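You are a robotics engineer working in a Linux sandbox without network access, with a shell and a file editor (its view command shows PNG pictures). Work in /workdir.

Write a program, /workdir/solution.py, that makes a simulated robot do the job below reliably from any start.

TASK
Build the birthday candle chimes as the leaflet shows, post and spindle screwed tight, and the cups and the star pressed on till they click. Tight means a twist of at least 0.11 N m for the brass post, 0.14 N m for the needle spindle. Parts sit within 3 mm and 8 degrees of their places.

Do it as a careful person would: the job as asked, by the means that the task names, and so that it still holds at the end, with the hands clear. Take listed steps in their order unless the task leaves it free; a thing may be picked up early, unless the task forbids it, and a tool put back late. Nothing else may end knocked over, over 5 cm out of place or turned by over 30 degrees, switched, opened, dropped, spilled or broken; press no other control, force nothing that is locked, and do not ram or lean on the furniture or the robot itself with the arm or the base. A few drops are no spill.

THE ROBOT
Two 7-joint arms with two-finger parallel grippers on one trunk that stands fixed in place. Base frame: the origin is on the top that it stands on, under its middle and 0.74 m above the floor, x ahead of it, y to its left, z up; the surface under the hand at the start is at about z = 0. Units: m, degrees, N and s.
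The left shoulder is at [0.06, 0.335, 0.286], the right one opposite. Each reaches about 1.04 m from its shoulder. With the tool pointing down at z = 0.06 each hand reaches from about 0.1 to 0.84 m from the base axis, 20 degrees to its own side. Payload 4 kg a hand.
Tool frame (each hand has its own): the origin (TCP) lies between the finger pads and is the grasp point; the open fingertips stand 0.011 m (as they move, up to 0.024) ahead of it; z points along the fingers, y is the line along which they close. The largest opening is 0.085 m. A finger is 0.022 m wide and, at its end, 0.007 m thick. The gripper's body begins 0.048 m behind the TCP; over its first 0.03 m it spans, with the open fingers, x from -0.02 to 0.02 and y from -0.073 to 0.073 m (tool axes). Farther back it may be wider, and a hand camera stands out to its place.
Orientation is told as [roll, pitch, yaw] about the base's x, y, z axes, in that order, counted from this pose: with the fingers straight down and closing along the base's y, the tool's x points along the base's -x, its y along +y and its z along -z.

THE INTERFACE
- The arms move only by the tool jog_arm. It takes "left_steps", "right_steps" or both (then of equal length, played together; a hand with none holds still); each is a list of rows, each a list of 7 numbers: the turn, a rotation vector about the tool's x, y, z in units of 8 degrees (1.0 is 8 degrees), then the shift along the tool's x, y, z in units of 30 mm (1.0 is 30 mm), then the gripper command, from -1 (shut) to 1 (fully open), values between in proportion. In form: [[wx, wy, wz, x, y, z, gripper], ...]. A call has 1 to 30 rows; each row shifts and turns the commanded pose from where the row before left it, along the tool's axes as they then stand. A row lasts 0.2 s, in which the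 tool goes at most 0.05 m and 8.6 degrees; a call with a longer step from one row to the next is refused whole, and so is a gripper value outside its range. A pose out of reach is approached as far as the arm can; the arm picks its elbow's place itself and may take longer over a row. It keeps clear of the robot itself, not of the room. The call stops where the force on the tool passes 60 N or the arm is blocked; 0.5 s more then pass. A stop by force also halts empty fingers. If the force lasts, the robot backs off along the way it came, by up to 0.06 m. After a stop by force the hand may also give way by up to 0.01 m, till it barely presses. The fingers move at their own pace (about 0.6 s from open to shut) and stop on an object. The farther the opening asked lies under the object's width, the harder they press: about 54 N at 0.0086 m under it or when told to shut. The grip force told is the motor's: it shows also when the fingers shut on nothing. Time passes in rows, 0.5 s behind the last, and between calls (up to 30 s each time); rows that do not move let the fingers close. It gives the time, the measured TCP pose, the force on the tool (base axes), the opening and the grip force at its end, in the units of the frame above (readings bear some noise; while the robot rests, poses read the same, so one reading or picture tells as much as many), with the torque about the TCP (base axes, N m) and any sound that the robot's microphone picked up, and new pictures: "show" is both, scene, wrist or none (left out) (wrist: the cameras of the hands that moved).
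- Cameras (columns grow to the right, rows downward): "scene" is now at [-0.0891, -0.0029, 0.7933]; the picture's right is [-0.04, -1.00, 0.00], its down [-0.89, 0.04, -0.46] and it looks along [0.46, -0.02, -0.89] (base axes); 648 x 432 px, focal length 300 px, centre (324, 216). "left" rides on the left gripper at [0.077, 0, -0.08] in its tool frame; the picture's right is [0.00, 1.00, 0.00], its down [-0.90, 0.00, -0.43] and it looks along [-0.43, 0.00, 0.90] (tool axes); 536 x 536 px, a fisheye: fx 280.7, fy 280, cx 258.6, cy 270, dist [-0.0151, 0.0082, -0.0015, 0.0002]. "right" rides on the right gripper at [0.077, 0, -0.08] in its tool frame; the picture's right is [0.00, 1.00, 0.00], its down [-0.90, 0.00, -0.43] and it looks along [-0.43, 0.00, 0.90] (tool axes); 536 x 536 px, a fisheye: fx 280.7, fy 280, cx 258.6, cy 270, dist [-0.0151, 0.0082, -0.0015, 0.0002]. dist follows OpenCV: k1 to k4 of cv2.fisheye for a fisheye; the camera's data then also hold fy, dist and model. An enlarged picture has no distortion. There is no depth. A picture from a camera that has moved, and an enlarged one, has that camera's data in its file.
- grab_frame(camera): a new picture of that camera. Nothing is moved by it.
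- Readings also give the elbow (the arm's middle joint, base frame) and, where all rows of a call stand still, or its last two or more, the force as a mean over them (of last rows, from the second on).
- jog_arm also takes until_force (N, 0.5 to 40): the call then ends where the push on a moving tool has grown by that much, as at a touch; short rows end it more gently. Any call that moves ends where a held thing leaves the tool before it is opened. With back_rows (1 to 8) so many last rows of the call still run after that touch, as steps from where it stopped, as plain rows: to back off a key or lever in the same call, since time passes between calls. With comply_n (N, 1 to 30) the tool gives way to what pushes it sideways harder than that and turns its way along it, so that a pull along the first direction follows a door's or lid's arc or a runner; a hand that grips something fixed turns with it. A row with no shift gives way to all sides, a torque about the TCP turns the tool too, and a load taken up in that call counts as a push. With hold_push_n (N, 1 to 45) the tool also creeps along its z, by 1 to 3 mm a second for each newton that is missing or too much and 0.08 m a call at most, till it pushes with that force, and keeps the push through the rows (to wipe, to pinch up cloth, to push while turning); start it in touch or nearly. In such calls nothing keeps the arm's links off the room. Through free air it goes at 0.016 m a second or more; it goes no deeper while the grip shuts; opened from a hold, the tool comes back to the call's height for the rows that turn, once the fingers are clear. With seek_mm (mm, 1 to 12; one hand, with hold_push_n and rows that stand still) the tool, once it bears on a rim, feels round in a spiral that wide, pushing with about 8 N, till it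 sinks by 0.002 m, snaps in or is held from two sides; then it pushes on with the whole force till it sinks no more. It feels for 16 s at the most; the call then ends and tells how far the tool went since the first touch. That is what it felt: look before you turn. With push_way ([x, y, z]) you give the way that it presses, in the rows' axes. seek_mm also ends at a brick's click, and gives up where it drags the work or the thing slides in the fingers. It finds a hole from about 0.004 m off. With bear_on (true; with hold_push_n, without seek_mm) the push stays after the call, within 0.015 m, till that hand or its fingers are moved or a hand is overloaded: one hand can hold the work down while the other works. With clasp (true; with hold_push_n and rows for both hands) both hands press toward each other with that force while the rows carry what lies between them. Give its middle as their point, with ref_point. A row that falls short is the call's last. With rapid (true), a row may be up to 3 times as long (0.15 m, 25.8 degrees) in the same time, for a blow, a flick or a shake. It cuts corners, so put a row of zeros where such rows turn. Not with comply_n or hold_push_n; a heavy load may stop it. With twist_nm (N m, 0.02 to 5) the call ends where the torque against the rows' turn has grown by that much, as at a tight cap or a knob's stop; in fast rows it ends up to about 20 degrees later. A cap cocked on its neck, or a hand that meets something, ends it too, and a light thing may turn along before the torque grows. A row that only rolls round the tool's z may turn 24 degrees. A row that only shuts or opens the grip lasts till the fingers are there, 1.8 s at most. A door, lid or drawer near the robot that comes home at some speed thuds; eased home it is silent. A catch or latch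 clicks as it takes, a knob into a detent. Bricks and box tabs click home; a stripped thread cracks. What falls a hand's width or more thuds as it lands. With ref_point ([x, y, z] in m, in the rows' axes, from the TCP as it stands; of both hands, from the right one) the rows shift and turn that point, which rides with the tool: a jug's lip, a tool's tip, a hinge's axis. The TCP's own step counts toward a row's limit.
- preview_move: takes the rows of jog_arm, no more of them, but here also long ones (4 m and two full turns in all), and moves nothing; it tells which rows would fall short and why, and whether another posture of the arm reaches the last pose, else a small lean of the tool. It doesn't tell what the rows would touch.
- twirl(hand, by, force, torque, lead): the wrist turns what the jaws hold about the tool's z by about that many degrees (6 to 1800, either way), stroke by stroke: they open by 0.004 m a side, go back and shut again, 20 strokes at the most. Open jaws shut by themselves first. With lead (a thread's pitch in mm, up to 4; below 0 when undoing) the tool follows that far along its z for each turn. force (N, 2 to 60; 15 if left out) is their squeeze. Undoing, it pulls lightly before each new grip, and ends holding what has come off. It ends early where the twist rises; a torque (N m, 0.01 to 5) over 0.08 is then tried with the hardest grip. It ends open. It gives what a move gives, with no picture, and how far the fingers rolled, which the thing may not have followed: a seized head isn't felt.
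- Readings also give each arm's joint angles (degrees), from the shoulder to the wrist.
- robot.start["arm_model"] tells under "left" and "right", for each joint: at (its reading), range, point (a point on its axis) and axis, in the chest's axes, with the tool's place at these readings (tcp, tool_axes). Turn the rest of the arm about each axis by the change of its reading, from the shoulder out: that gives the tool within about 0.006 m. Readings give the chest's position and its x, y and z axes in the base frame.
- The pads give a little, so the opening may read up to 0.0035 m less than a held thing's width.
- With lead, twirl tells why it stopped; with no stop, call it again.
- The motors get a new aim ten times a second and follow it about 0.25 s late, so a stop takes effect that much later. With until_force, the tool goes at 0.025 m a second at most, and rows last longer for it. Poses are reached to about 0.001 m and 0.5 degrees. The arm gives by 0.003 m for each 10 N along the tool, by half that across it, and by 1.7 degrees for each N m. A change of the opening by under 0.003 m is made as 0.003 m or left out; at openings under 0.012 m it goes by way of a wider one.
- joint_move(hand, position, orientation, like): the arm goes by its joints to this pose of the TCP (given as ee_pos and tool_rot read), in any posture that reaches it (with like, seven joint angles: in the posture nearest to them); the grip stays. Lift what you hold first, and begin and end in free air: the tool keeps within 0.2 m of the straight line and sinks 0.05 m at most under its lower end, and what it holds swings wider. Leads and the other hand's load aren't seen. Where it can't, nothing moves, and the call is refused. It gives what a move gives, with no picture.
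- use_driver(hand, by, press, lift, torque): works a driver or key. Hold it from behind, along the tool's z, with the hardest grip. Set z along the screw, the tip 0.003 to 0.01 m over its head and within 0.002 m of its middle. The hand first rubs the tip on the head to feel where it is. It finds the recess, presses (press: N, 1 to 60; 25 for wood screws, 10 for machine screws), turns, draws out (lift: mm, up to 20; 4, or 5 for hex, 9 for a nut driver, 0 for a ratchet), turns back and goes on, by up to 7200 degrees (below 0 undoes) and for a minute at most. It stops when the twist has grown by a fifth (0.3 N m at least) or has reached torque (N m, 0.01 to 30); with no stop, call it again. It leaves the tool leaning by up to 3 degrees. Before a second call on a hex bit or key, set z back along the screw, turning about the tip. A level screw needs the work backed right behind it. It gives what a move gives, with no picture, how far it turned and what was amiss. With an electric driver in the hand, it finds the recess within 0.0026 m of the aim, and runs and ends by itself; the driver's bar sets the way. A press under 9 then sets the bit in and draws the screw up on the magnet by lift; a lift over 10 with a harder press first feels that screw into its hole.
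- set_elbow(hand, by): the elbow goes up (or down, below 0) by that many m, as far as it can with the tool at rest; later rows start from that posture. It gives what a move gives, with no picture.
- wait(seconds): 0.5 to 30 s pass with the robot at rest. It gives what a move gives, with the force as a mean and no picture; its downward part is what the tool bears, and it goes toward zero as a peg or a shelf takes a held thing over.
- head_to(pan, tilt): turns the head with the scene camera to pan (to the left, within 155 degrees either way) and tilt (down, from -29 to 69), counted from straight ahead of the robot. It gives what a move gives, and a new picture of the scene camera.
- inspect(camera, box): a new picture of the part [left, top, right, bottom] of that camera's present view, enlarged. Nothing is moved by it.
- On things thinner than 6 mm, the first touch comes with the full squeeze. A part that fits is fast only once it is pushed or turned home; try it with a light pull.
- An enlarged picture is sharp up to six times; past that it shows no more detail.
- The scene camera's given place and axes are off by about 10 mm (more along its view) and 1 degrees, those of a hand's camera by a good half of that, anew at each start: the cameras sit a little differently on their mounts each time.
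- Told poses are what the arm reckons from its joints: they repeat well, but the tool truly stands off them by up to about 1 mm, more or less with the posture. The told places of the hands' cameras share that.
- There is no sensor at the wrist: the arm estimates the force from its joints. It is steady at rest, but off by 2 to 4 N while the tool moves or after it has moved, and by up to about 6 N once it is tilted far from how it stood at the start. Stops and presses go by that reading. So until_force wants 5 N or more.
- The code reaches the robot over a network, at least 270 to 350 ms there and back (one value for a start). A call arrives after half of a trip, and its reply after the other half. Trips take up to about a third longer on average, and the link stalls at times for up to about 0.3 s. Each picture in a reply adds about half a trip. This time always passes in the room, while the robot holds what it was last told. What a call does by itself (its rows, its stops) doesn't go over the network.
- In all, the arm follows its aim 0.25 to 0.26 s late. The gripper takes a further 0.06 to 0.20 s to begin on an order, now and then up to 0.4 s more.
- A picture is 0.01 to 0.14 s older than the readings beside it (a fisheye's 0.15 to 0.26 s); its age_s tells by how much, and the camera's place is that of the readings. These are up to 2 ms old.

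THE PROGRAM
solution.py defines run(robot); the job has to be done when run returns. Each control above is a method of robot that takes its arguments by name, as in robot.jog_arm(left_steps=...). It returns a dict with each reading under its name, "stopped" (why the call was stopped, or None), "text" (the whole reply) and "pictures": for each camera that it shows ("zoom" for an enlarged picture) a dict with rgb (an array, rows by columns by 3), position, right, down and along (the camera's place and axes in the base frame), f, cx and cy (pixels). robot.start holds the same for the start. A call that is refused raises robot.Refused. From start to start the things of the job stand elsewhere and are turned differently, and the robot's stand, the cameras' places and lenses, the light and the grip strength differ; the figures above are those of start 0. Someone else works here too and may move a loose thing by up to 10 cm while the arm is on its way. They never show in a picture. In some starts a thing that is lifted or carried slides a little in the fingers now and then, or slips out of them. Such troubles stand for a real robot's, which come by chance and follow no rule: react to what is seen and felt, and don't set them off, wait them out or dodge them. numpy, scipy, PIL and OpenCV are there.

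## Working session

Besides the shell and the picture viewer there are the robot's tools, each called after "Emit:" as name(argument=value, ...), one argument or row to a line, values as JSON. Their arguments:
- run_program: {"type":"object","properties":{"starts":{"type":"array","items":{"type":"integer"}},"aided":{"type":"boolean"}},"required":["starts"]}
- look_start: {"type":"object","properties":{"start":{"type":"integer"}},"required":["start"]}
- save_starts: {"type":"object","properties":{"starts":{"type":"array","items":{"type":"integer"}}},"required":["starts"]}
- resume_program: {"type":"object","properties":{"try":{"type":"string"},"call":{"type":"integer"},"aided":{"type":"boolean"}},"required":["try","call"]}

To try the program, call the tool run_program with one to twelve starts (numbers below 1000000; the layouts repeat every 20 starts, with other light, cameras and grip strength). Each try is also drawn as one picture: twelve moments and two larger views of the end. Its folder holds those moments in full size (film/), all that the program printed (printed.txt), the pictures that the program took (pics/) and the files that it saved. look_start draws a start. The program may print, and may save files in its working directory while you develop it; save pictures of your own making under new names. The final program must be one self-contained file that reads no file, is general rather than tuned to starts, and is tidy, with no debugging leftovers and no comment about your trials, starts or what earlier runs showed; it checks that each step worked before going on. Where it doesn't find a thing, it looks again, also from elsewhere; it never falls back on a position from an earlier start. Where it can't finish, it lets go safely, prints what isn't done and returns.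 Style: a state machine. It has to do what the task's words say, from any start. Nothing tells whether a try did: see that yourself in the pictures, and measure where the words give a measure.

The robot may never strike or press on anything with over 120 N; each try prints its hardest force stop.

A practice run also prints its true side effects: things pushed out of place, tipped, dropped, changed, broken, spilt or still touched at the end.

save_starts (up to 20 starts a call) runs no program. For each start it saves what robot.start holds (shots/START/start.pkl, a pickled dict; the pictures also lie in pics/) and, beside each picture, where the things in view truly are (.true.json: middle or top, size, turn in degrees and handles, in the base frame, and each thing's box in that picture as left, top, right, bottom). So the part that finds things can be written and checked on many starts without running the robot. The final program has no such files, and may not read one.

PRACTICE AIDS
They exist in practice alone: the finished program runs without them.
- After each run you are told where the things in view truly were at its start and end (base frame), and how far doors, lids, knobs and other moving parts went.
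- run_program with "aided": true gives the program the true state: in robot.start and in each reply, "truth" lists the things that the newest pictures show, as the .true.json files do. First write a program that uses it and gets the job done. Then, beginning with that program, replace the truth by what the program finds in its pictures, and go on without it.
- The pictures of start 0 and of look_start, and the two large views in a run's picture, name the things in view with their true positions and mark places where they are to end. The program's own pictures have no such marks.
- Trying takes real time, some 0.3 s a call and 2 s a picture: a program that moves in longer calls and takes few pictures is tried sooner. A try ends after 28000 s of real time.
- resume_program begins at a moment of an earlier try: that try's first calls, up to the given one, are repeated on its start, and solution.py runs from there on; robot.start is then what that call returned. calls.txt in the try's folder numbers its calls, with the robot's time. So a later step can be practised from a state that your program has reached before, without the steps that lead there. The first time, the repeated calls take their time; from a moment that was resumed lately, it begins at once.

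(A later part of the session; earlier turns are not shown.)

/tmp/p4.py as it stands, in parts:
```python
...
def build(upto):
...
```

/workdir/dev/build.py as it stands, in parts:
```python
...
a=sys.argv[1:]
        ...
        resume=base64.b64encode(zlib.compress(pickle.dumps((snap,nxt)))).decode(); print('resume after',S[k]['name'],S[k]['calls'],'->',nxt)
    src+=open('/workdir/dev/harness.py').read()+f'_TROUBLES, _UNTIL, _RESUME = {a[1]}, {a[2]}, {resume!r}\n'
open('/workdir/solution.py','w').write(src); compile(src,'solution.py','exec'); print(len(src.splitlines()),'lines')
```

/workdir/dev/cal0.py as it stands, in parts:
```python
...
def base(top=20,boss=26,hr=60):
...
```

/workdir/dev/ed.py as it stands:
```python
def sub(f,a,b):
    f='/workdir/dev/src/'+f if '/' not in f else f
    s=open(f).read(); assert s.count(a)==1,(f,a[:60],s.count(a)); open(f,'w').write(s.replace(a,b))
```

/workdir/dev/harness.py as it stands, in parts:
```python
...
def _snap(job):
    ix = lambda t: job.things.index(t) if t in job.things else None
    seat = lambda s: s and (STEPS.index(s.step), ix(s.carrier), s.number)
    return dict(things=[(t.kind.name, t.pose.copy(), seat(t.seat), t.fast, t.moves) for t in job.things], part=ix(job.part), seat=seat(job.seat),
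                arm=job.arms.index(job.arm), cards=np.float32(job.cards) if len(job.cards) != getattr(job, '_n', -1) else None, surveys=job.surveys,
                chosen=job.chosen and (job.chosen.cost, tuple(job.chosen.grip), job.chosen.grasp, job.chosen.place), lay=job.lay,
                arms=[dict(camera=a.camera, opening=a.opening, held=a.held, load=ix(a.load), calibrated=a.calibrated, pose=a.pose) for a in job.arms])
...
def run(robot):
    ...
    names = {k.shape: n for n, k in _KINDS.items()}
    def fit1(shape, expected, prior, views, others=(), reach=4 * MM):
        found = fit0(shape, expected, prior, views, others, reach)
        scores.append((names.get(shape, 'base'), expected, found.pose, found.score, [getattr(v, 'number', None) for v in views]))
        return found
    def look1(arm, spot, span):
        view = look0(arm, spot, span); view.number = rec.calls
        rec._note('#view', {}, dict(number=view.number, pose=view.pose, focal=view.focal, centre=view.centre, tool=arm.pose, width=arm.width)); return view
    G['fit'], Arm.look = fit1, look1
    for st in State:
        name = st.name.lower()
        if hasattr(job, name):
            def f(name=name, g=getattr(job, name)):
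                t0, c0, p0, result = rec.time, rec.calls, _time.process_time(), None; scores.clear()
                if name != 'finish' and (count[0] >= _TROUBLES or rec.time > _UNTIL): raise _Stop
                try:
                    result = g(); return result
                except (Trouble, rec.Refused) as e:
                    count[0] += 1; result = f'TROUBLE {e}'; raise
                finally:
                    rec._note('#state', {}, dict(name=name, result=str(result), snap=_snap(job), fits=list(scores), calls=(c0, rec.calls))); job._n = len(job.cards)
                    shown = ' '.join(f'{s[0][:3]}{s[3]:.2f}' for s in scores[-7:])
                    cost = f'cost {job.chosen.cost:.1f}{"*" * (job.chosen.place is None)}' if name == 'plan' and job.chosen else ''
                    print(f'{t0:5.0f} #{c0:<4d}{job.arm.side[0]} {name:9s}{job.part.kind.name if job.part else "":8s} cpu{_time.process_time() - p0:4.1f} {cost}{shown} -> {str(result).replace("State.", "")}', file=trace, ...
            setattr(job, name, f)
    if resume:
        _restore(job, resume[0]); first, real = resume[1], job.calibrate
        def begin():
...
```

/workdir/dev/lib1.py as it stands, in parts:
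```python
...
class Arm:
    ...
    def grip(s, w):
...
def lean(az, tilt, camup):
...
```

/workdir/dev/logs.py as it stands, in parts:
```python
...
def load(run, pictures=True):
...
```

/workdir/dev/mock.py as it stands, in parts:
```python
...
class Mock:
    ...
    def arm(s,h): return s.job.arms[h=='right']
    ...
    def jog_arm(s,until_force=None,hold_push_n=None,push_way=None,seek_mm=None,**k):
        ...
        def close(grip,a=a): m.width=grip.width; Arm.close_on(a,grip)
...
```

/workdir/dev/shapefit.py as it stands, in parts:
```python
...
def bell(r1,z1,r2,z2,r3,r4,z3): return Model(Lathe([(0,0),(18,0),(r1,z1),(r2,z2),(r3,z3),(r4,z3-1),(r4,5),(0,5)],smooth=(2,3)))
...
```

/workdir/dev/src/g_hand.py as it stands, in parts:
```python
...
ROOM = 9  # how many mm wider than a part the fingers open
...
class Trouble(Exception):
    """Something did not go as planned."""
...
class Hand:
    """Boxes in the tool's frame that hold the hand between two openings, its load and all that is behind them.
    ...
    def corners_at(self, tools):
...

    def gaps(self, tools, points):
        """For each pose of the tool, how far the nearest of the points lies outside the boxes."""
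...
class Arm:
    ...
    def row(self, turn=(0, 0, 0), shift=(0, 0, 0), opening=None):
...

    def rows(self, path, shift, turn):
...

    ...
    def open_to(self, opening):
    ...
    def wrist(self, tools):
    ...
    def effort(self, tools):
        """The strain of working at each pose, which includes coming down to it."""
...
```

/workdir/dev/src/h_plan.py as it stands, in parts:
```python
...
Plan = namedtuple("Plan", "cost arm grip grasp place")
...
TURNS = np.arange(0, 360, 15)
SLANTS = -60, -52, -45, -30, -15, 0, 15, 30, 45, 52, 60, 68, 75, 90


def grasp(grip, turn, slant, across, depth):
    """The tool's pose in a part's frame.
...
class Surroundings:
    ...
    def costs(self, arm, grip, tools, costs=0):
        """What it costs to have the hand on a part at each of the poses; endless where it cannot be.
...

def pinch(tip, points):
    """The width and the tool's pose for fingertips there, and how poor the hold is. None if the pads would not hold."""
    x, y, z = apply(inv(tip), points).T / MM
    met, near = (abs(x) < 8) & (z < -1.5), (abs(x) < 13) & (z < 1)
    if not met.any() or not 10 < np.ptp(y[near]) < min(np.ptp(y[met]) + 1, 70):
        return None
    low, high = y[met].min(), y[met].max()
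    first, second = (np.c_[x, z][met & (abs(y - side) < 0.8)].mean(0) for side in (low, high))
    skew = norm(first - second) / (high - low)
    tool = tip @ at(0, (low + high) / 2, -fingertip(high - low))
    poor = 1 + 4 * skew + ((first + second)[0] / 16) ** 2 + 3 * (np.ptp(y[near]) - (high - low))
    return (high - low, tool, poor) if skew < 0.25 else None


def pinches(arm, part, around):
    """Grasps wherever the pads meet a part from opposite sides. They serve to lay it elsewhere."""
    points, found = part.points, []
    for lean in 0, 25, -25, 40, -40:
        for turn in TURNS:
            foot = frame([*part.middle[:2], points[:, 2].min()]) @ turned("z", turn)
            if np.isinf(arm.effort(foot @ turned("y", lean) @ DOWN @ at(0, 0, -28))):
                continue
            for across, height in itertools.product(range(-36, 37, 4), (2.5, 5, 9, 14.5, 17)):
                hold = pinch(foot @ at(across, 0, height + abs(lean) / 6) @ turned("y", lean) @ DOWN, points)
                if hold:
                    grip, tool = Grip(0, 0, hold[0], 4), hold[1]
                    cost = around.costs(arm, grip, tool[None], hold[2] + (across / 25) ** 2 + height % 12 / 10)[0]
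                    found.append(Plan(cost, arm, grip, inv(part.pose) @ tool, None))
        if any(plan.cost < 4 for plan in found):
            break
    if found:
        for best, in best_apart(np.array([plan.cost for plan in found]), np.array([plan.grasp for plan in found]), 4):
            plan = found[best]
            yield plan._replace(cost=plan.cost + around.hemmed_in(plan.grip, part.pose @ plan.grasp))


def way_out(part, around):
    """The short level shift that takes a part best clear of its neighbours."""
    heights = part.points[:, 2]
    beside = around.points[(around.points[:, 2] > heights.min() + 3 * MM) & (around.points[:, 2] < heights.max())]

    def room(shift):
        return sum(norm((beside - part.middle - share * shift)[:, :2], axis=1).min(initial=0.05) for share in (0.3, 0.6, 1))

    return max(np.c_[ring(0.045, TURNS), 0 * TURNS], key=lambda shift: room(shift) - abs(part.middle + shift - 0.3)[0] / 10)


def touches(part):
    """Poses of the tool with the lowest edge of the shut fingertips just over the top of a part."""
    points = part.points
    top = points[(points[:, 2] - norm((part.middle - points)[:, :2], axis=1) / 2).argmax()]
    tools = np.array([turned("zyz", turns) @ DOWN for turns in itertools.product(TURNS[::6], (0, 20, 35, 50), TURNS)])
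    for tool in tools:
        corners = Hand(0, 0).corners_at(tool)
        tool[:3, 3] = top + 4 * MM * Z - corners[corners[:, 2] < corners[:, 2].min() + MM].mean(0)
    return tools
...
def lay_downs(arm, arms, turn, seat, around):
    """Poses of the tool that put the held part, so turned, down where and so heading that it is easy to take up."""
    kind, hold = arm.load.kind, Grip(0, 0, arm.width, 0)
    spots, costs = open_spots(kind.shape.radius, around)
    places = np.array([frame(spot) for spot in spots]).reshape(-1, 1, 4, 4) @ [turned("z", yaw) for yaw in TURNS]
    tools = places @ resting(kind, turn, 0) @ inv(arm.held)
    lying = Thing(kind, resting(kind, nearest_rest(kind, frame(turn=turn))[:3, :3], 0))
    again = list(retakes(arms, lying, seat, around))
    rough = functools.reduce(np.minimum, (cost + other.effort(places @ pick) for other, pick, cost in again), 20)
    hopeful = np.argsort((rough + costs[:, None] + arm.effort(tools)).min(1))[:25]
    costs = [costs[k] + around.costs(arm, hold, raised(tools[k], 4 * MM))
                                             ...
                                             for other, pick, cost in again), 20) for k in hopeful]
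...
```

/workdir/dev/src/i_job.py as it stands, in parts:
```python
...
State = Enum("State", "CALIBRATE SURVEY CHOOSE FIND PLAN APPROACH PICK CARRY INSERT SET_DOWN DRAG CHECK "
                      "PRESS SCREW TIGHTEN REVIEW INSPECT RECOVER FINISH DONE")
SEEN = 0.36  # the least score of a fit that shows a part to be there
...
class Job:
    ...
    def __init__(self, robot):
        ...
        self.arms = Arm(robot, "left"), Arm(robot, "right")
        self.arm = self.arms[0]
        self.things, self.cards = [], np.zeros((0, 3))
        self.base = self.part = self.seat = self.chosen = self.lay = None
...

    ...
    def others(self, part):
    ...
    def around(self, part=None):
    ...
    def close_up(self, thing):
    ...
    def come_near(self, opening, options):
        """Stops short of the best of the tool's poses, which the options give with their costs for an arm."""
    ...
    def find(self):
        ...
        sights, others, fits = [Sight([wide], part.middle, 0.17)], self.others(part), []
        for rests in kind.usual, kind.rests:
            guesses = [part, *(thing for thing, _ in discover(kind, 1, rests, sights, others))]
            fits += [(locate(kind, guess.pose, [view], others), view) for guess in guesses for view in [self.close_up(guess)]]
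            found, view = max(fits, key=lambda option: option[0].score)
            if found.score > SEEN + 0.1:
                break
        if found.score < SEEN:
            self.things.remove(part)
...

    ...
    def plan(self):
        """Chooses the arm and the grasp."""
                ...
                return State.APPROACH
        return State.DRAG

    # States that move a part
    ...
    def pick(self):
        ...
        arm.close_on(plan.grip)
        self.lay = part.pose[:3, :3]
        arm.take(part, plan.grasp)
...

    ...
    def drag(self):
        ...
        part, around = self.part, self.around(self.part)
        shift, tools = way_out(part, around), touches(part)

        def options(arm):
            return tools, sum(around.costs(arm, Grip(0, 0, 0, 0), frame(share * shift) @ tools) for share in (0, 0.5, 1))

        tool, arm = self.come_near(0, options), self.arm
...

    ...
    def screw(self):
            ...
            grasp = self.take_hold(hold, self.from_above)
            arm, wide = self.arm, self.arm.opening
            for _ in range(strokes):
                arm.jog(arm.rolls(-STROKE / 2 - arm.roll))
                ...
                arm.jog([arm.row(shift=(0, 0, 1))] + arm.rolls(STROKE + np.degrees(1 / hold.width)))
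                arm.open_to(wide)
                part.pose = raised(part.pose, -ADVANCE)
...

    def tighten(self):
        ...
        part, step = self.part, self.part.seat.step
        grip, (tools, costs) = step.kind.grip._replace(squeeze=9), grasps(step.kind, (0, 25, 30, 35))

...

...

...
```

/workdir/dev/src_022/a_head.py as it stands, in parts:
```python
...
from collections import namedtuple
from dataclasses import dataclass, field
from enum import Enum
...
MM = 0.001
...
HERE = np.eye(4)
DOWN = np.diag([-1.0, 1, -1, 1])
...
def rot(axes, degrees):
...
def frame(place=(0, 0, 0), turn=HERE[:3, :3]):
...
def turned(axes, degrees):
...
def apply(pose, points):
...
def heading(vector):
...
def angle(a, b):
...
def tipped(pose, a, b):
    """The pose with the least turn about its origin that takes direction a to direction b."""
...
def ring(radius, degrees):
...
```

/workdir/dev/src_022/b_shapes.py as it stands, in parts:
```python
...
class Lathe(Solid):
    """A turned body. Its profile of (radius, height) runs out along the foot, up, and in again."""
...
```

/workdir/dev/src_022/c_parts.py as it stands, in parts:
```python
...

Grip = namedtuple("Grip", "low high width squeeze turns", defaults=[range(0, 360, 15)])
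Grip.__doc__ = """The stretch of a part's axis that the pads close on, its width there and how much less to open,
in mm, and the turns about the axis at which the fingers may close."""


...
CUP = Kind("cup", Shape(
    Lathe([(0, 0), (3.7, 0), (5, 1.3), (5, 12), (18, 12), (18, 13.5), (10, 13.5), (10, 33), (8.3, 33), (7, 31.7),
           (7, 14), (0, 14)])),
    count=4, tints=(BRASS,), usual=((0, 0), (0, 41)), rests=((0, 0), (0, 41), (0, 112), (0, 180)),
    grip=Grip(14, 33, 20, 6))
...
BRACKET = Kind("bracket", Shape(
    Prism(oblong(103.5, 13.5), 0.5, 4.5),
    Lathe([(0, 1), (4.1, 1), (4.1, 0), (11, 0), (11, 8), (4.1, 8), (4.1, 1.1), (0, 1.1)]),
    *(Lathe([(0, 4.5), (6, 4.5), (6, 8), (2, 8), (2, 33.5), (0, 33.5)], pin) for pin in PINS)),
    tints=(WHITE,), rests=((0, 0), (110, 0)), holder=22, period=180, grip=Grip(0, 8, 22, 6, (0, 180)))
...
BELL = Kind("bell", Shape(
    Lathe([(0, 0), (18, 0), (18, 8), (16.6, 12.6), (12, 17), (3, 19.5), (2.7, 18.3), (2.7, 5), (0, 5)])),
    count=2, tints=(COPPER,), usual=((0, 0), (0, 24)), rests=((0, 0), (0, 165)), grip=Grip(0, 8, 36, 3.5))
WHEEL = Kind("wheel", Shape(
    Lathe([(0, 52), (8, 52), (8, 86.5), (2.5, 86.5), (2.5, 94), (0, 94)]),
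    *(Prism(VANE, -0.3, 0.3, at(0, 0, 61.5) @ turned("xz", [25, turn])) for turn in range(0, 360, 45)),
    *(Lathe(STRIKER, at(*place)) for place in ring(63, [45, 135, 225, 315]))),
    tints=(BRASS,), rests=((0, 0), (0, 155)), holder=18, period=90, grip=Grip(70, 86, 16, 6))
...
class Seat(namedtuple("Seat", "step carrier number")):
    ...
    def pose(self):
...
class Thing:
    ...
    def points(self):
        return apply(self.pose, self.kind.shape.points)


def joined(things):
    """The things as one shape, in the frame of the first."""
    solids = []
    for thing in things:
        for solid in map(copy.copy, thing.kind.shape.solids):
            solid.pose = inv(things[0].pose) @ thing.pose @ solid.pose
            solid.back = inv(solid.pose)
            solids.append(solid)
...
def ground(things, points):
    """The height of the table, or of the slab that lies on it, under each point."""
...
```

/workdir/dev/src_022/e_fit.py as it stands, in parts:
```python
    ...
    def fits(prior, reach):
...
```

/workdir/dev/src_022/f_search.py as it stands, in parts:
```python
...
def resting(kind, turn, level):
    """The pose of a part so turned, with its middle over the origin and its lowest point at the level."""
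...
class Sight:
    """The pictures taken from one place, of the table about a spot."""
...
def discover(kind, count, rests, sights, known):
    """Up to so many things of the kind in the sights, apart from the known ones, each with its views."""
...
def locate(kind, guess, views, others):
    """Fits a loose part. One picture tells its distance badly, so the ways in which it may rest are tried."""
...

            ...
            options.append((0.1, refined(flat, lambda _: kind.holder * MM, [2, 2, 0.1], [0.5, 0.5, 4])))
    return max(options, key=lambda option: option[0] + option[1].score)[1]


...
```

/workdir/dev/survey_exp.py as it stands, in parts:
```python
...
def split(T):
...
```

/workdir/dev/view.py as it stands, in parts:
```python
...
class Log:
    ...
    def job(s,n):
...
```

```bash
cd /workdir; grep -c "TROUBLE" runs/022_*/trace.txt | tr '\n' ' '; echo; grep -h "TROUBLE" runs/022_*/trace.txt | sed 's/.*TROUBLE//' | sort | uniq -c; grep -n "ROOM" dev/src/*.py dev/*.py | cut -c1-170
```

```text
runs/022_start20/trace.txt:1 runs/022_start21/trace.txt:1 runs/022_start22/trace.txt:2 runs/022_start23/trace.txt:1 runs/022_start24/trace.txt:0 runs/022_start29/trace.txt:2 runs/022_start30/trace.txt:5 runs/022_start32/trace.txt:0 runs/022_start35/trace.txt:1 runs/022_start36/trace.txt:0 runs/022_start37/trace.txt:1 runs/022_start39/trace.txt:1 
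      1  the bell has left the fingers
      2  the bell is no longer there
      2  the cup is no longer there
      1  the left hand did not get there: stopped in row 17 (left hand): the force on the tool passed its limit at 60 N (the readings are from after the stop); the commanded pose is now the measured one
      2  the left hand did not get there: stopped in row 18 (left hand): the force on the tool passed its limit at 60 N (the readings are from after the stop); the commanded pose is now the measured one
      1  the post has left the fingers
      1  the right hand did not get there: stopped in row 18 (right hand): the force on the tool passed its limit at 60 N (the readings are from after the stop); the commanded pose is now the measured one
      1  the right hand did not get there: stopped in row 19 (right hand): the force on the tool passed its limit at 60 N (the readings are from after the stop); the commanded pose is now the measured one
      3  the star has left the fingers
      1  the wheel has left the fingers
dev/src/g_hand.py:5:ROOM = 9  # how many mm wider than a part the fingers open
dev/src/h_plan.py:40:    hand, gaps = Hand(grip.width + 6, grip.width + ROOM), np.full(tools.shape[:2], -1.0)
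dev/src/h_plan.py:71:        hand, lean = Hand(grip.width, grip.width + ROOM), angle(tools[..., :3, 2], -Z)
dev/src/h_plan.py:87:        hand = Hand(grip.width, grip.width + ROOM)
dev/src/h_plan.py:204:    lowest = Hand(grip.width, grip.width + ROOM).corners_at(picks)[..., 2].min(-1)
dev/src/i_job.py:158:        grasp = inv(part.pose) @ self.come_near(grip.width + ROOM + 6 * (grip.width < 10), options)
dev/src/i_job.py:180:        self.arm.let_go(self.arm.width + ROOM)
dev/src/i_job.py:324:        arm.open_to(plan.grip.width + ROOM)
dev/src/i_job.py:503:            arm.open_to(grip.width + ROOM)
dev/src/i_job.py:532:            arm.open_to(arm.width + ROOM)
```

```bash
cd /workdir; cp -r dev/src dev/src_ctx9; cat > /tmp/e.py <<'EOF'
exec(open('/workdir/dev/ed.py').read())
sub('c_parts.py','''Grip = namedtuple("Grip", "low high width squeeze turns", defaults=[range(0, 360, 15)])
Grip.__doc__ = """The stretch of a part's axis that the pads close on, its width there and how much less to open,
in mm, and the turns about the axis at which the fingers may close."""
''','''ROOM = 9  # how many mm wider than a part the fingers open


@dataclass(frozen=True)
class Grip:
    """Where the pads close on a part. Lengths are in mm."""
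    width: float
    squeeze: float = 0  # how much less than the width the fingers are told to open
    low: float = 0  # the stretch of the part's axis that is gripped
    high: float = 0
    turns: tuple = tuple(range(0, 360, 15))  # the turns about the axis at which the fingers may close
    room: float = ROOM

    @property
    def opening(self):
        return self.width + self.room

    @property
    def hand(self):
        return Hand(self.width, self.opening)
''')
import re
f='/workdir/dev/src/c_parts.py'; s=open(f).read()
s=re.sub(r'Grip\(([\d.]+), ([\d.]+), ([\d.]+), ([\d.]+)', r'Grip(\3, \4, \1, \2', s)
s=s.replace('Grip(5.8, 5.8, 36, 70)','Grip(5.8, 5.8, 36, 70, room=15)').replace('Grip(5.6, 5.6, 21.5, 45, (0, 180))','Grip(5.6, 5.6, 21.5, 45, (0, 180), room=15)')
open(f,'w').write(s)
sub('c_parts.py','''Lathe([(0, 0), (18, 0), (18, 8), (16.6, 12.6), (12, 17), (3, 19.5), (2.7, 18.3), (2.7, 5), (0, 5)])),''',
'''Lathe([(0, 4), (2.7, 4), (2.7, 1), (3.6, 0), (18, 0), (18, 8), (16.6, 12.6), (12, 17), (3, 19.5), (2.7, 18.3),
           (2.7, 5), (0, 5)])),''')
sub('g_hand.py','ROOM = 9  # how many mm wider than a part the fingers open\n','')
sub('h_plan.py','Hand(grip.width + 6, grip.width + ROOM)','Hand(grip.width + 6, grip.opening)')
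sub('h_plan.py','hand, lean = Hand(grip.width, grip.width + ROOM), angle','hand, lean = grip.hand, angle')
sub('h_plan.py','''        hand = Hand(grip.width, grip.width + ROOM)
        gap = min(hand.way_up''','''        gap = min(grip.hand.way_up''')
sub('h_plan.py','lowest = Hand(grip.width, grip.width + ROOM).corners_at','lowest = grip.hand.corners_at')
sub('h_plan.py','Grip(0, 0, hold[0], 4)','Grip(hold[0], 4)')
sub('h_plan.py','Grip(0, 0, arm.width, 0)','Grip(arm.width)')
sub('i_job.py','self.come_near(grip.width + ROOM + 6 * (grip.width < 10), options)','self.come_near(grip.opening, options)')
sub('i_job.py','arm.open_to(plan.grip.width + ROOM)','arm.open_to(plan.grip.opening)')
sub('i_job.py','arm.open_to(grip.width + ROOM)','arm.open_to(grip.opening)')
sub('i_job.py','step.kind.grip._replace(squeeze=9)','replace(step.kind.grip, squeeze=9)')
sub('a_head.py','from dataclasses import dataclass, field','from dataclasses import dataclass, field, replace')
sub('i_job.py','''            arm, wide = self.arm, self.arm.opening
''','''            arm = self.arm
''')
sub('i_job.py','arm.open_to(wide)','arm.open_to(hold.opening)')
sub('/workdir/dev/harness.py','tuple(job.chosen.grip)','(job.chosen.grip.width, job.chosen.grip.squeeze, job.chosen.grip.low, job.chosen.grip.high)')
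EOF
python3 /tmp/e.py; grep -n "Grip(" dev/src/*.py dev/mock.py | cut -c1-190; cat dev/mock.py
```

```text
dev/src/c_parts.py:53:    tints=(BRASS,), rests=((0, 0), (0, 90)), holder=12, grip=Grip(22, 6, 67, 80))
dev/src/c_parts.py:58:    grip=Grip(20, 6, 14, 33))
dev/src/c_parts.py:61:    count=4, tints=(RED,), rests=((0, 0), (0, 90)), holder=6, grip=Grip(13, 3, 48, 74))
dev/src/c_parts.py:66:    tints=(WHITE,), rests=((0, 0), (110, 0)), holder=22, period=180, grip=Grip(22, 6, 0, 8, (0, 180)))
dev/src/c_parts.py:69:    tints=(BRASS, WHITE), usual=((0, 97),), rests=((0, 0), (0, 97)), grip=Grip(22, 7, 0, 18.3))
dev/src/c_parts.py:73:    count=2, tints=(COPPER,), usual=((0, 0), (0, 24)), rests=((0, 0), (0, 165)), grip=Grip(36, 3.5, 0, 8))
dev/src/c_parts.py:78:    tints=(BRASS,), rests=((0, 0), (0, 155)), holder=18, period=90, grip=Grip(16, 6, 70, 86))
dev/src/c_parts.py:83:    grip=Grip(23.6, 4.6, 10.5, 12.7, (90, 270)))
dev/src/c_parts.py:112:    Step(POST, BASE, [at(0, 0, 26)], 12, 3, Grip(22, 3, 67, 80), 0.11),
dev/src/c_parts.py:113:    Step(CUP, BASE, [hole @ at(0, 0, 13) for hole in HOLES], 9, 1, Grip(20, 10, 14.5, 33)),
dev/src/c_parts.py:116:    Step(SPINDLE, POST, [at(0, 0, 88)], 9, 6, Grip(5.8, 5.8, 36, 70, room=15), 0.14),
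dev/src/c_parts.py:119:    Step(STAR, WHEEL, [at(0, 0, 86)], 8, 1, Grip(5.6, 5.6, 21.5, 45, (0, 180), room=15)),
dev/src/h_plan.py:166:                    grip, tool = Grip(hold[0], 4), hold[1]
dev/src/h_plan.py:224:    kind, hold = arm.load.kind, Grip(arm.width)
dev/src/i_job.py:414:            return tools, sum(around.costs(arm, Grip(0, 0, 0, 0), frame(share * shift) @ tools) for share in (0, 0.5, 1))
"""A light stand-in for the robot and the vision, to catch logic errors."""
exec(open('/workdir/dev/data.py').read())
import time,sys,traceback
R=pickle.load(open('/workdir/dev/found.pkl','rb')); K={k.name:k for k in (BASE,BRACKET,WHEEL,POST,CANDLE,BELL,CUP,SPINDLE,STAR,BOARD,RACK)}
class Mock:
    class Refused(Exception): pass
    def __init__(s,n):
        s.start=pickle.load(open(f'/workdir/shots/{n}/start.pkl','rb')); s.t=0; s.calls=0; s.pics=0; s.job=None; s.worst=(1,None)
        s.pose={h:frame(s.start[h+'_ee_pos'],rot('xyz',s.start[h+'_tool_rot']))@DOWN for h in('left','right')}
        s.open={'left':85,'right':85}; s.inner={'left':0,'right':0}; s.roll={h:s.start[h+'_joint angles'][6]*(1 if h=='left' else -1) for h in s.pose}; s.tq=0
    def arm(s,h): return s.job.arms[h=='right']
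    def reply(s,stopped=None,text=''):
        r={'stopped':stopped,'text':text}; s.job and None
        for h,p in s.pose.items():
            r[h+'_ee_pos']=p[:3,3].tolist(); r[h+'_tool_rot']=Rotation.from_matrix((p@DOWN)[:3,:3]).as_euler('xyz',degrees=True).tolist()
            r[h+'_width']=max(s.open[h],s.inner[h])*MM; r[h+'_finger_force']=30. if s.inner[h]>s.open[h] else 0.
            r[h+'_contact_force']=[0,0,0]; r[h+'_ft_torque']=[0,0,0.3*(s.inner[h]>s.open[h])]; r[h+'_joint angles']=[0]*6+[s.roll[h]*(1 if h=='left' else -1)]
        return r
    def walk(s,h,rows,fine=False):
        p=s.pose[h]; out=[]
        for r in rows:
            q=p@nudge(HERE,np.r_[np.array(r[3:6])*0.03,np.radians(r[:3])*8]); out+=stepped(p,q,40,8) if fine else [q]; p=q
        return out
    def rolled(s,h,P):
        j=np.unwrap(s.arm(h).wrist_angles(np.array([s.pose[h]]+P))[1],period=360); return s.roll[h]+j-j[0]
    def bad(s,h,P):
        a=s.arm(h); P2=np.array(P); reach=norm(a.wrist(P2),axis=-1); j=s.rolled(h,P)
        return (reach<0.235).any() or (reach>0.735).any() or (a.wrist_angles(P2)[0]>118).any() or (abs(j)>170).any()
    def preview_move(s,**k):
        (key,rows),=k.items(); h=key[:-6]; s.t+=0.35
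        if len(rows)>30: raise s.Refused('rows')
        P=s.walk(h,rows,True); bad=s.bad(h,P)
        if bad and os.environ.get('WHY'): a=s.arm(h); r=norm(a.wrist(np.array(P)),axis=-1); j=s.rolled(h,P); print('     no',s.state,h,'reach %.2f-%.2f bend %.0f roll %.0f..%.0f (%.0f) end'%(r.min(),r.max(),a.wrist_angles(np.array(P))[0].max(),j.min(),j.max(),s.roll[h]),P[-1][:3,3],'roll %.0f'%a.wrist_angles(P[-1])[1])
        return {'text':'short' if bad else 'every row is in reach'}
    def jog_arm(s,until_force=None,hold_push_n=None,push_way=None,seek_mm=None,**k):
        (key,rows),=k.items(); h=key[:-6]; s.t+=0.85+0.2*len(rows); s.calls+=1; a=s.arm(h)
        for r in rows:
            pure=not any(r[3:6]) and not any(r[:2])
            assert norm(r[3:6])*30<=50 and norm(r[:3])*8<=(24 if pure else 8.6) and -1<=r[6]<=1,r
        P=s.walk(h,rows); o=(rows[-1][6]+1)*42.5
        if s.bad(h,P): print('   !! out of reach in',s.state)
        if not until_force and s.job.things and len(rows)>3:
            pts=Surroundings([t for t in s.job.things if t is not a.load and t is not s.job.part],s.job.cards).coarse
            if len(pts):
                g=a.hand.gaps(np.array(P),pts).min()
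                if g<0.002 and s.state not in('pick','insert'): 
                    gs=a.hand.gaps(np.array(P),pts); w=P[gs.argmin()]; k=np.argmin([a.hand.gaps(w[None],q[None])[0] for q in pts]); print('   !! gap %.0f mm in'%(g*1e3),s.state,s.job.part and s.job.part.kind.name,'row',gs.argmin(),len(P),'pt',pts[k],'local',apply(inv(w),pts[k]),'lean %.0f'%angle(w[:3,2],-Z))
        s.roll[h]=s.rolled(h,P)[-1]; s.pose[h]=P[-1]
        if o<s.open[h]-0.01:
            s.t+=0.5; s.inner[h]=s.width if s.width else 0
        elif o>s.open[h]+0.01: s.inner[h]=0; s.t+=0.5
        s.open[h]=o; s.width=0
        return s.reply(text='heard: snap' if hold_push_n and hold_push_n>20 else '')
    def wait(s,seconds): s.t+=seconds; return s.reply()
    def joint_move(s,hand,position,orientation,like):
        s.pose[hand]=frame(position,rot('xyz',orientation))@DOWN; s.roll[hand]=s.arm(hand).wrist_angles(s.pose[hand])[1]; s.t+=5; print('   unwind in',s.state); return s.reply()
    def inspect(s,camera,box):
        assert min(box)>=0 and max(box)<=536,box
        s.t+=0.5; s.pics+=1; return {'pictures':{'zoom':dict(rgb=np.zeros((536,536,3),np.uint8),f=800,cx=268,cy=268)}}
def trial(n,verbose=False):
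    T=[Thing(K[k],p.copy()) for k,p in R[n][0]]; G=globals()
    G['fit']=lambda shape,expected,prior,views,others=(),reach=0: Fit(expected,prior,0.7)
    G['locate']=lambda kind,guess,views,others: Fit(guess,None,0.7)
    G['discover']=lambda kind,count,rests,sights,known: [(Thing(kind,t.pose.copy()),sights[0].views) for t in T if t.kind is kind][:count] if len(sights)>1 or kind is BASE else []
    G['holders']=lambda kind,*a: [t for t in T if t.kind is {BRACKET:BOARD,CANDLE:RACK}.get(kind)]
    G['calibration']=lambda views,base:(HERE,base,[0.7]); Sight.card_points=lambda s:R[n][1][::1][:len(R[n][1])] if s.views else 0
    m=Mock(n); m.width=0; job=m.job=Job(m); out=[]
    for a in job.arms:
        def close(grip,a=a): m.width=grip.width; Arm.close_on(a,grip)
        a.close_on=close
    for st in State:
        name=st.name.lower()
        if hasattr(job,name):
            def f(name=name,g=getattr(job,name)):
                m.state=name; t=time.process_time(); r=g(); m.t+=time.process_time()-t
                if name=='survey' and os.environ.get('ONLY'):
                    for step in STEPS:
                        if step.kind.name==os.environ['ONLY']: break
                        seats=[Seat(step,c,i) for c in job.things if c.kind is step.carrier for i in range(len(step.places))]
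                        for t_,s_ in zip(job.of_kind(step.kind),seats): t_.seat=s_; t_.pose=s_.pose.copy(); t_.fast=bool(step.hold)
                if name=='choose' and os.environ.get('ONLY') and len(job.in_place(next(s for s in STEPS if s.kind.name==os.environ['ONLY'])))==K[os.environ['ONLY']].count: return State.DONE
                if name=='set_down': job.part.pose=grounded(job.part.kind,nearest_rest(job.part.kind,job.part.pose),job.part.middle+Z,functools.partial(ground,job.others(job.part)))[0]
                if name=='pick': out.append(f'{job.part.kind.name[:3]}:{job.arm.side[0]}{job.chosen.cost:.1f}'+('*' if job.chosen.place is None else ''))
                if verbose: print(f'{m.t:6.0f}',name,job.part and job.part.kind.name,job.arm.side,'%.1fs'%(time.process_time()-t))
                return r
            setattr(job,name,f)
    t=time.time()
    try: job.run()
    except Exception: traceback.print_exc()
    print(n,' '.join(out),f'robot {m.t:.0f}s calls {m.calls} pics {m.pics} real {time.time()-t:.0f}s',flush=True)
if __name__=='__main__':
    a=[int(x) for x in sys.argv[1:]]
    for n in a: trial(n,len(a)==1)
```

```bash
cd /workdir; cat > /tmp/e.py <<'EOF'
exec(open('/workdir/dev/ed.py').read())
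sub('h_plan.py','''    return max(np.c_[ring(0.045, TURNS), 0 * TURNS], key=lambda shift: room(shift) - abs(part.middle + shift - 0.3)[0] / 10)


def touches(part):
    """Poses of the tool with the lowest edge of the shut fingertips just over the top of a part."""
    points = part.points
    top = points[(points[:, 2] - norm((part.middle - points)[:, :2], axis=1) / 2).argmax()]
    tools = np.array([turned("zyz", turns) @ DOWN for turns in itertools.product(TURNS[::6], (0, 20, 35, 50), TURNS)])
    for tool in tools:
        corners = Hand(0, 0).corners_at(tool)
''','''    shifts = (rot("z", turn) @ X * 0.05 for turn in range(0, 360, 5))
    return max(shifts, key=lambda shift: room(shift) - abs(part.middle + shift - 0.3)[0] / 10)


def touches(part, shift):
    """Poses of the tool with the lowest edge of the shut fingertips just over a part, on its side toward the shift."""
    points = part.points
    top = points[(points[:, 2] - norm((part.middle + shift / 7 - points)[:, :2], axis=1)).argmax()]
    turns = itertools.product(TURNS[::6], (0, 20, 35, 42, 50), TURNS + heading(shift))
    tools = np.array([turned("zyz", turn) @ DOWN for turn in turns])
    for tool in tools:
        corners = SHUT.hand.corners_at(tool)
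''')
sub('h_plan.py','''SLANTS = -60, -52, -45, -30, -15, 0, 15, 30, 45, 52, 60, 68, 75, 90
''','''SLANTS = -60, -52, -45, -30, -15, 0, 15, 30, 45, 52, 60, 68, 75, 90
SHUT = Grip(0, room=0)
''')
sub('h_plan.py','''def pinch(tip, points):''','''def righted(part, grip, grasp):
    """How a part is turned as it is laid down: as it lay or, if it is overturned, as upright as the hand can get it."""
    if not part.overturned:
        return part.pose[:3, :3]
    tools = part.pose @ grasp @ [turned("y", lean) for lean in range(-115, 116, 5)]
    poses = tools @ inv(grasp)
    lowest = (part.kind.shape.points @ poses[:, 2, :3].T).min(0) + poses[:, 2, 3]
    clear = (grip.hand.corners_at(tools)[..., 2].min(-1) > lowest + 2 * MM) & (angle(tools[:, :3, 2], -Z) < 60)
    return poses[(poses[:, 2, 2] + 2 * clear).argmax(), :3, :3]


def pinch(tip, points):''')
sub('h_plan.py','''    for lean in 0, 25, -25, 40, -40:
''','''    for lean in (55, -55, 45, -45, 35, -35) if part.overturned else (0, 25, -25, 40, -40):
''')
sub('h_plan.py','''                    cost = around.costs(arm, grip, tool[None], hold[2] + (across / 25) ** 2 + height % 12 / 10)[0]
                    found.append(Plan(cost, arm, grip, inv(part.pose) @ tool, None))
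''','''                    cost = around.costs(arm, grip, tool[None], hold[2] + (across / 25) ** 2 + height % 12 / 10)[0]
                    if part.overturned and np.isfinite(cost):
                        cost += max(0, angle(righted(part, grip, inv(part.pose) @ tool)[:, 2], Z) - 50) / 8
                    found.append(Plan(cost, arm, grip, inv(part.pose) @ tool, None))
''')
sub('c_parts.py','''        return apply(self.pose, self.kind.shape.points)
''','''        return apply(self.pose, self.kind.shape.points)

    @property
    def tilt(self):
        return angle(self.pose[:3, 2], Z)

    @property
    def overturned(self):
        return self.tilt > 125
''')
sub('i_job.py','self.lay = part.pose[:3, :3]','self.lay = righted(part, plan.grip, plan.grasp)')
sub('i_job.py','''        shift, tools = way_out(part, around), touches(part)

        def options(arm):
            return tools, sum(around.costs(arm, Grip(0, 0, 0, 0), frame(share * shift) @ tools) for share in (0, 0.5, 1))
''','''        shift = way_out(part, around)
        tools = touches(part, shift)

        def options(arm):
            return tools, sum(around.costs(arm, SHUT, frame(share * shift) @ tools) for share in (0, 0.5, 1))
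''')
sub('i_job.py','''        return State.DRAG
''','''        if self.tries < 2 or part.kind.holder and part.tilt < 10:
            self.arm.cramped = True
            raise Trouble(f"there is no way to grasp the {part.kind.name}")
        return State.DRAG
''')
sub('i_job.py','''        for rests in kind.usual, kind.rests:
            guesses = [part, *(thing for thing, _ in discover(kind, 1, rests, sights, others))]
            fits += [(locate(kind, guess.pose, [view], others), view) for guess in guesses for view in [self.close_up(guess)]]
            found, view = max(fits, key=lambda option: option[0].score)
            if found.score > SEEN + 0.1:
                break
''','''        guesses, strayed = [part], part.failures or self.surveys > 1
        for rests in kind.usual, *([rest] for rest in kind.rests if rest not in kind.usual):
            guesses += [thing for thing, _ in discover(kind, 1, rests, sights, others)]
            for guess in guesses[len(fits):]:
                view = self.close_up(guess)
                fits.append((locate(kind, guess.pose, [view], others), view))
            found, view = max(fits, key=lambda option: option[0].score)
            if found.score > SEEN + 0.1 and not strayed:
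                break
''')
sub('f_search.py','''    return max(options, key=lambda option: option[0] + option[1].score)[1]
''','''    odds, found = max(options, key=lambda option: option[0] + option[1].score)
    return found._replace(score=found.score + min(odds, 0))
''')
EOF
python3 /tmp/e.py
cat > /tmp/t.py <<'EOF'
exec(open('/workdir/dev/view.py').read().split("if __name__")[0])
import time
L=Log('021_start24'); job=L.job(598); part=job.part; kind=part.kind
wide=L.view(600); others=job.others(part); S=[Sight([wide],part.middle,0.17)]
for rests in kind.usual,[(0,165)]:
    for g,_ in discover(kind,1,rests,S,others):
        for v in (600,602):
            f=locate(kind,g.pose,[L.view(v)],others); t=Thing(kind,f.pose)
            print(rests,v,'%.2f'%f.score,'tilt %.0f'%t.tilt,t.middle*1e3,'low %.1f'%(t.points[:,2].min()*1e3))
part.pose=f.pose; around=job.around(part)
t0=time.time(); print([ (p.cost) for p in job.options(around)], time.time()-t0)
shift=way_out(part,around); tools=touches(part,shift); print(shift, heading(part.middle-job.base.middle), heading(shift), heading(job.base.pose[:,0]))
for arm in job.arms:
    c=sum(around.costs(arm, SHUT, frame(s*shift)@tools) for s in (0,.5,1))
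    for k in np.argsort(c)[:3]: print(arm.side,'%.1f'%c[k],'lean %.0f'%angle(tools[k][:3,2],-Z),'roll',k//(5*24)*90)
part.pose=frame(shift)@part.pose; around=job.around(part)
t0=time.time()
for p in job.options(around): print(p.arm.side,'%.1f'%p.cost,p.place is None,'w%.0f'%p.grip.width,'lean %.0f'%angle((part.pose@p.grasp)[:3,2],-Z),'tilt after %.0f'%angle(righted(part,p.grip,p.grasp)[:,2],Z))
print(time.time()-t0)
EOF
OMP_NUM_THREADS=1 python3 /tmp/t.py
```

```text
((0, 0), (0, 24)) 600 0.68 tilt 8 [150.472  42.624  44.576] low 32.5
((0, 0), (0, 24)) 602 0.61 tilt 12 [150.756  42.578  44.322] low 31.1
[(0, 165)] 600 0.80 tilt 165 [148.859  40.474  32.198] low 22.0
[(0, 165)] 602 0.66 tilt 165 [149.515  39.947  32.16 ] low 22.0
[np.float64(9.109720858644677)] 9.169904232025146
[-0.047 -0.017  0.   ] -153.86235970641198 -160.00000000000003 24.88764432541293
left inf lean 0 roll 0
left inf lean 0 roll 0
left inf lean 0 roll 0
right inf lean 0 roll 0
right inf lean 0 roll 0
right inf lean 0 roll 0
7.584265232086182
```

```bash
cd /workdir; cat > /tmp/t.py <<'EOF'
exec(open('/workdir/dev/view.py').read().split("if __name__")[0])
import time
L=Log('021_start24'); job=L.job(598); part=job.part; kind=part.kind
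wide=L.view(600); others=job.others(part); S=[Sight([wide],part.middle,0.17)]
(g,_),=discover(kind,1,[(0,165)],S,others); part.pose=locate(kind,g.pose,[L.view(602)],others).pose
pickle.dump(part.pose,open('/tmp/bell.pkl','wb'))
around=job.around(part); print(job.base.middle)
shift=way_out(part,around); tools=touches(part,shift)
for arm in job.arms:
    e=arm.effort(tools); g=SHUT.hand.gaps(tools,around.points); lean=angle(tools[:,:3,2],-Z)
    for k in np.argsort(-g)[:6]: print(arm.side,'gap %.1f'%(g[k]*1e3),'effort %.1f'%e[k],'lean %.0f'%lean[k],'roll',k//120*90,'yaw',k%24*15, 'wrist',arm.wrist(tools[k]))
EOF
OMP_NUM_THREADS=1 python3 /tmp/t.py
```

```text
[0.177 0.054 0.019]
left gap 10.7 effort inf lean 42 roll 270 yaw 0 wrist [-0.116 -0.371  0.014]
left gap 10.7 effort inf lean 42 roll 90 yaw 0 wrist [-0.116 -0.371  0.014]
left gap 10.6 effort inf lean 42 roll 90 yaw 15 wrist [-0.09  -0.42   0.014]
left gap 10.6 effort inf lean 42 roll 270 yaw 15 wrist [-0.09  -0.42   0.014]
left gap 9.2 effort inf lean 42 roll 270 yaw 345 wrist [-0.128 -0.317  0.014]
left gap 9.2 effort inf lean 42 roll 90 yaw 345 wrist [-0.128 -0.317  0.014]
right gap 10.7 effort inf lean 42 roll 270 yaw 0 wrist [-0.116  0.299  0.014]
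right gap 10.7 effort inf lean 42 roll 90 yaw 0 wrist [-0.116  0.299  0.014]
right gap 10.6 effort inf lean 42 roll 90 yaw 15 wrist [-0.09   0.25   0.014]
right gap 10.6 effort inf lean 42 roll 270 yaw 15 wrist [-0.09   0.25   0.014]
right gap 9.2 effort inf lean 42 roll 270 yaw 345 wrist [-0.128  0.353  0.014]
right gap 9.2 effort inf lean 42 roll 90 yaw 345 wrist [-0.128  0.353  0.014]
```

```bash
cd /workdir; cat > /tmp/t.py <<'EOF'
exec(open('/workdir/dev/view.py').read().split("if __name__")[0])
import time
L=Log('021_start24'); job=L.job(598); part=job.part; p0=pickle.load(open('/tmp/bell.pkl','rb'))
for kind,rest in (BELL,165),(CUP,180),(WHEEL,155),(CUP,112):
  part.kind=kind
  for spot,yaw in ((0.33,0.0),0),((0.25,0.22),100):
    part.pose=frame([*spot,0])@resting(kind,rot('yz',[rest,yaw]),0); around=job.around(part); t0=time.time()
    for p in list(job.options(around))[:3]: print(kind.name,spot,p.arm.side,'%.1f'%p.cost,p.place is None,'w%.0f'%p.grip.width,'lean %.0f'%angle((part.pose@p.grasp)[:3,2],-Z),'tilt after %.0f'%angle(righted(part,p.grip,p.grasp)[:,2],Z))
    print('  %.0fs'%(time.time()-t0))
EOF
OMP_NUM_THREADS=1 python3 /tmp/t.py
```

```text
bell (0.33, 0.0) left 4.0 True w37 lean 45 tilt after 62
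bell (0.33, 0.0) left 4.7 True w37 lean 45 tilt after 68
bell (0.33, 0.0) left 4.9 True w32 lean 35 tilt after 75
  22s
  12s
cup (0.33, 0.0) left 5.5 True w36 lean 45 tilt after 75
cup (0.33, 0.0) left 5.6 True w36 lean 45 tilt after 75
cup (0.33, 0.0) left 5.8 True w36 lean 45 tilt after 75
  30s
  12s
  7s
  3s
cup (0.33, 0.0) left 0.7 True w20 lean 22 tilt after 112
cup (0.33, 0.0) left 1.3 True w36 lean 0 tilt after 112
cup (0.33, 0.0) left 1.4 True w36 lean 0 tilt after 112
  5s
  10s
```

```bash
cd /workdir; cat > /tmp/e.py <<'EOF'
exec(open('/workdir/dev/ed.py').read())
s=open('/workdir/dev/src/h_plan.py').read(); a=s.index('def righted'); b=s.index('def pinch(')
s=s[:a]+'''def righted(part, grip, grasp):
    """How a part is turned as it is laid down: as it lay or, if it is overturned, as upright as the hand can get it."""
    if part.tilt < OVERTURNED:
        return part.pose[:3, :3]
    ups = rot("yz", list(itertools.product(range(120, 181, 5), TURNS))) @ Z @ grasp[:3, :3].T
    lowest = (part.kind.shape.points @ ups.T).min(0)
    clear = (grip.hand.corners_at(grasp) @ ups.T).min(0) > lowest + 2 * MM
    return tipped(HERE, ups[(ups[:, 2] + 2 * clear).argmax()], Z)[:3, :3]


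'''+s[b:]
open('/workdir/dev/src/h_plan.py','w').write(s)
sub('h_plan.py','SHUT = Grip(0, room=0)\n','SHUT = Grip(0, room=0)\nOVERTURNED = 105  # the tilt from which a part is set upright before it goes to its seat\n')
sub('h_plan.py','(55, -55, 45, -45, 35, -35) if part.overturned else (0, 25, -25, 40, -40)','(45, -45, 55, -55) if part.tilt > OVERTURNED + 30 else (0, 25, -25, 40, -40)')
sub('h_plan.py','''                    if part.overturned and np.isfinite(cost):
                        cost += max(0, angle(righted(part, grip, inv(part.pose) @ tool)[:, 2], Z) - 50) / 8
''','''                    if part.tilt > OVERTURNED and np.isfinite(cost):
                        cost += max(0, angle(righted(part, grip, inv(part.pose) @ tool)[:, 2], Z) - 55) / 12
''')
sub('c_parts.py','''
    @property
    def overturned(self):
        return self.tilt > 125
''','')
EOF
python3 /tmp/e.py; cat > /tmp/t.py <<'EOF'
exec(open('/workdir/dev/view.py').read().split("if __name__")[0])
import time
L=Log('021_start24'); job=L.job(598); part=job.part; p0=pickle.load(open('/tmp/bell.pkl','rb'))
for kind,rest in (BELL,(0,165)),(CUP,(0,180)),(WHEEL,(0,155)),(CUP,(0,112)),(BRACKET,(110,0)):
  part.kind=kind
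  for spot,yaw in ((0.33,0.0),0),((0.25,0.22),100):
    h=float(ground(job.others(part),np.array([[*spot,0]]))[0])
    part.pose=frame([*spot,0])@resting(kind,rot('xyz',[*rest,yaw]),h); around=job.around(part); t0=time.time()
    for p in list(job.options(around))[:3]: print(kind.name,spot,h,p.arm.side,'%.1f'%p.cost,p.place is None,'w%.0f'%p.grip.width,'lean %.0f'%angle((part.pose@p.grasp)[:3,2],-Z),'tilt after %.0f'%angle(righted(part,p.grip,p.grasp)[:,2],Z))
    print('  %.0fs'%(time.time()-t0))
EOF
OMP_NUM_THREADS=1 python3 /tmp/t.py
```

```text
bell (0.33, 0.0) 0.0 left 3.1 True w37 lean 45 tilt after 62
bell (0.33, 0.0) 0.0 left 3.5 True w37 lean 45 tilt after 68
bell (0.33, 0.0) 0.0 left 4.0 True w37 lean 45 tilt after 73
  13s
bell (0.25, 0.22) 0.022 left 3.4 True w37 lean 45 tilt after 64
bell (0.25, 0.22) 0.022 left 3.8 True w37 lean 45 tilt after 68
bell (0.25, 0.22) 0.022 left 4.5 True w37 lean 45 tilt after 78
  11s
cup (0.33, 0.0) 0.0 left 4.1 True w36 lean 45 tilt after 75
cup (0.33, 0.0) 0.0 left 4.2 True w36 lean 45 tilt after 75
cup (0.33, 0.0) 0.0 left 4.4 True w36 lean 45 tilt after 75
  24s
cup (0.25, 0.22) 0.022 left 3.8 True w36 lean 55 tilt after 65
cup (0.25, 0.22) 0.022 left 3.8 True w36 lean 55 tilt after 65
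cup (0.25, 0.22) 0.022 left 4.2 True w36 lean 45 tilt after 75
  17s
  7s
  3s
cup (0.33, 0.0) 0.0 left 0.7 True w20 lean 22 tilt after 30
cup (0.33, 0.0) 0.0 left 1.3 True w36 lean 0 tilt after 52
cup (0.33, 0.0) 0.0 left 6.7 False w20 lean 37 tilt after 15
  11s
cup (0.25, 0.22) 0.022 right 1.6 True w36 lean 0 tilt after 52
cup (0.25, 0.22) 0.022 left 2.7 True w35 lean 25 tilt after 38
cup (0.25, 0.22) 0.022 right 1.9 True w35 lean 0 tilt after 57
  8s
bracket (0.33, 0.0) 0.0 left 5.2 True w9 lean 0 tilt after 60
bracket (0.33, 0.0) 0.0 left 5.3 True w9 lean 0 tilt after 60
bracket (0.33, 0.0) 0.0 left 5.4 True w10 lean 40 tilt after 55
  8s
  4s
```

```bash
cd /workdir; cat > /tmp/e.py <<'EOF'
exec(open('/workdir/dev/ed.py').read())
sub('/workdir/dev/harness.py','''    G['fit'], Arm.look = fit1, look1
''','''    G['fit'], Arm.look = fit1, look1
    rng = np.random.default_rng(int(robot.start['pictures']['left']['rgb'].sum())); now = ['']; carries = [0]; jog0 = Arm.jog
    victims = set(rng.choice(17, _DROPS, replace=False).tolist())
    def jog1(arm, rows, **options):
        if arm.load and now[0] == 'carry' and len(rows) > 4 and carries[0] - 1 in victims:
            victims.discard(carries[0] - 1); jog0(arm, rows[:rng.integers(1, len(rows) + 1)])
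            print('DROP', arm.load.kind.name, 'at', np.round(arm.load.middle * 1e3), 'call', rec.calls, file=trace, flush=True)
            rec.jog_arm(**{f'{arm.side}_steps': [arm.row(opening=min(85, arm.width + 25))]})
            return jog0(arm, [arm.row()])
        return jog0(arm, rows, **options)
    Arm.jog = jog1
''')
sub('/workdir/dev/harness.py','''; scores.clear()
''','''; scores.clear(); now[0] = name; carries[0] += name == 'carry'
''')
sub('/workdir/dev/build.py',"""f'_TROUBLES, _UNTIL, _RESUME = {a[1]}, {a[2]}, {resume!r}\\n'""","""f'_TROUBLES, _UNTIL, _RESUME, _DROPS = {a[1]}, {a[2]}, {resume!r}, {__import__("os").environ.get("DROPS",0)}\\n'""")
EOF
python3 /tmp/e.py; (OMP_NUM_THREADS=1 python3 dev/mock.py 2 10 > /tmp/m1.txt 2>&1 &) ; OMP_NUM_THREADS=1 python3 dev/mock.py 4 17 > /tmp/m2.txt 2>&1; sleep 20; cat /tmp/m1.txt /tmp/m2.txt | cut -c1-220
```

```text
   !! gap 2 mm in set_down spindle row 0 18 pt [ 0.375 -0.467  0.083] local [-0.013  0.009  0.025] lean 20
   !! gap 2 mm in carry wheel row 0 16 pt [ 0.313 -0.474  0.092] local [0.001 0.002 0.091] lean 0
2 pos:r0.6 cup:r0.9 cup:l0.3 cup:l0.2 cup:r2.5 can:r0.0 can:r0.1 can:l0.1 can:l0.1 bra:l2.8 spi:r2.3* spi:l3.8 bel:l3.2 bel:r4.2 whe:r0.2 sta:r1.9* sta:l5.2 robot 1241s calls 384 pics 155 real 146s
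   unwind in calibrate
   !! gap -3 mm in carry wheel row 0 27 pt [ 0.301 -0.416  0.078] local [ 0.028 -0.06   0.082] lean 7
10 pos:r0.5 cup:r0.3 cup:r1.2 cup:r0.3 cup:l4.2 can:l0.0 can:l0.1 can:l0.1 can:l0.3 bra:l2.7 spi:r0.8* spi:l4.1 bel:r1.6 bel:r1.5 whe:r0.2 sta:r6.5* sta:l4.5 robot 1196s calls 376 pics 155 real 134s
   !! gap -3 mm in carry wheel row 0 27 pt [ 0.388 -0.275  0.086] local [ 0.001 -0.06   0.082] lean 7
4 pos:r0.1 cup:l2.2 cup:l2.2 cup:l1.7 cup:l0.8 can:l0.4 can:l0.1 can:l0.9 can:l0.2 bra:r2.1 spi:l0.1* spi:r4.0 bel:l4.3 bel:l1.6 whe:r0.4 sta:r5.8 robot 1167s calls 365 pics 151 real 122s
   unwind in calibrate
   !! gap -3 mm in carry wheel row 0 27 pt [ 0.374 -0.488  0.078] local [-0.059  0.013  0.084] lean 7
17 pos:r0.0 cup:r0.2 cup:r0.2 cup:r0.6 cup:l3.4 can:r0.0 can:r0.0 can:r0.1 can:r1.0 bra:l2.6 spi:r0.3* spi:r2.0 bel:r4.5 bel:r2.5 whe:r0.6 sta:r3.2* sta:r4.8 robot 1172s calls 370 pics 155 real 141s
```

```bash
cd /workdir; cp -r dev/src dev/src_025; DROPS=4 python3 dev/build.py dev 22 3000
```

```text
2063 lines
```

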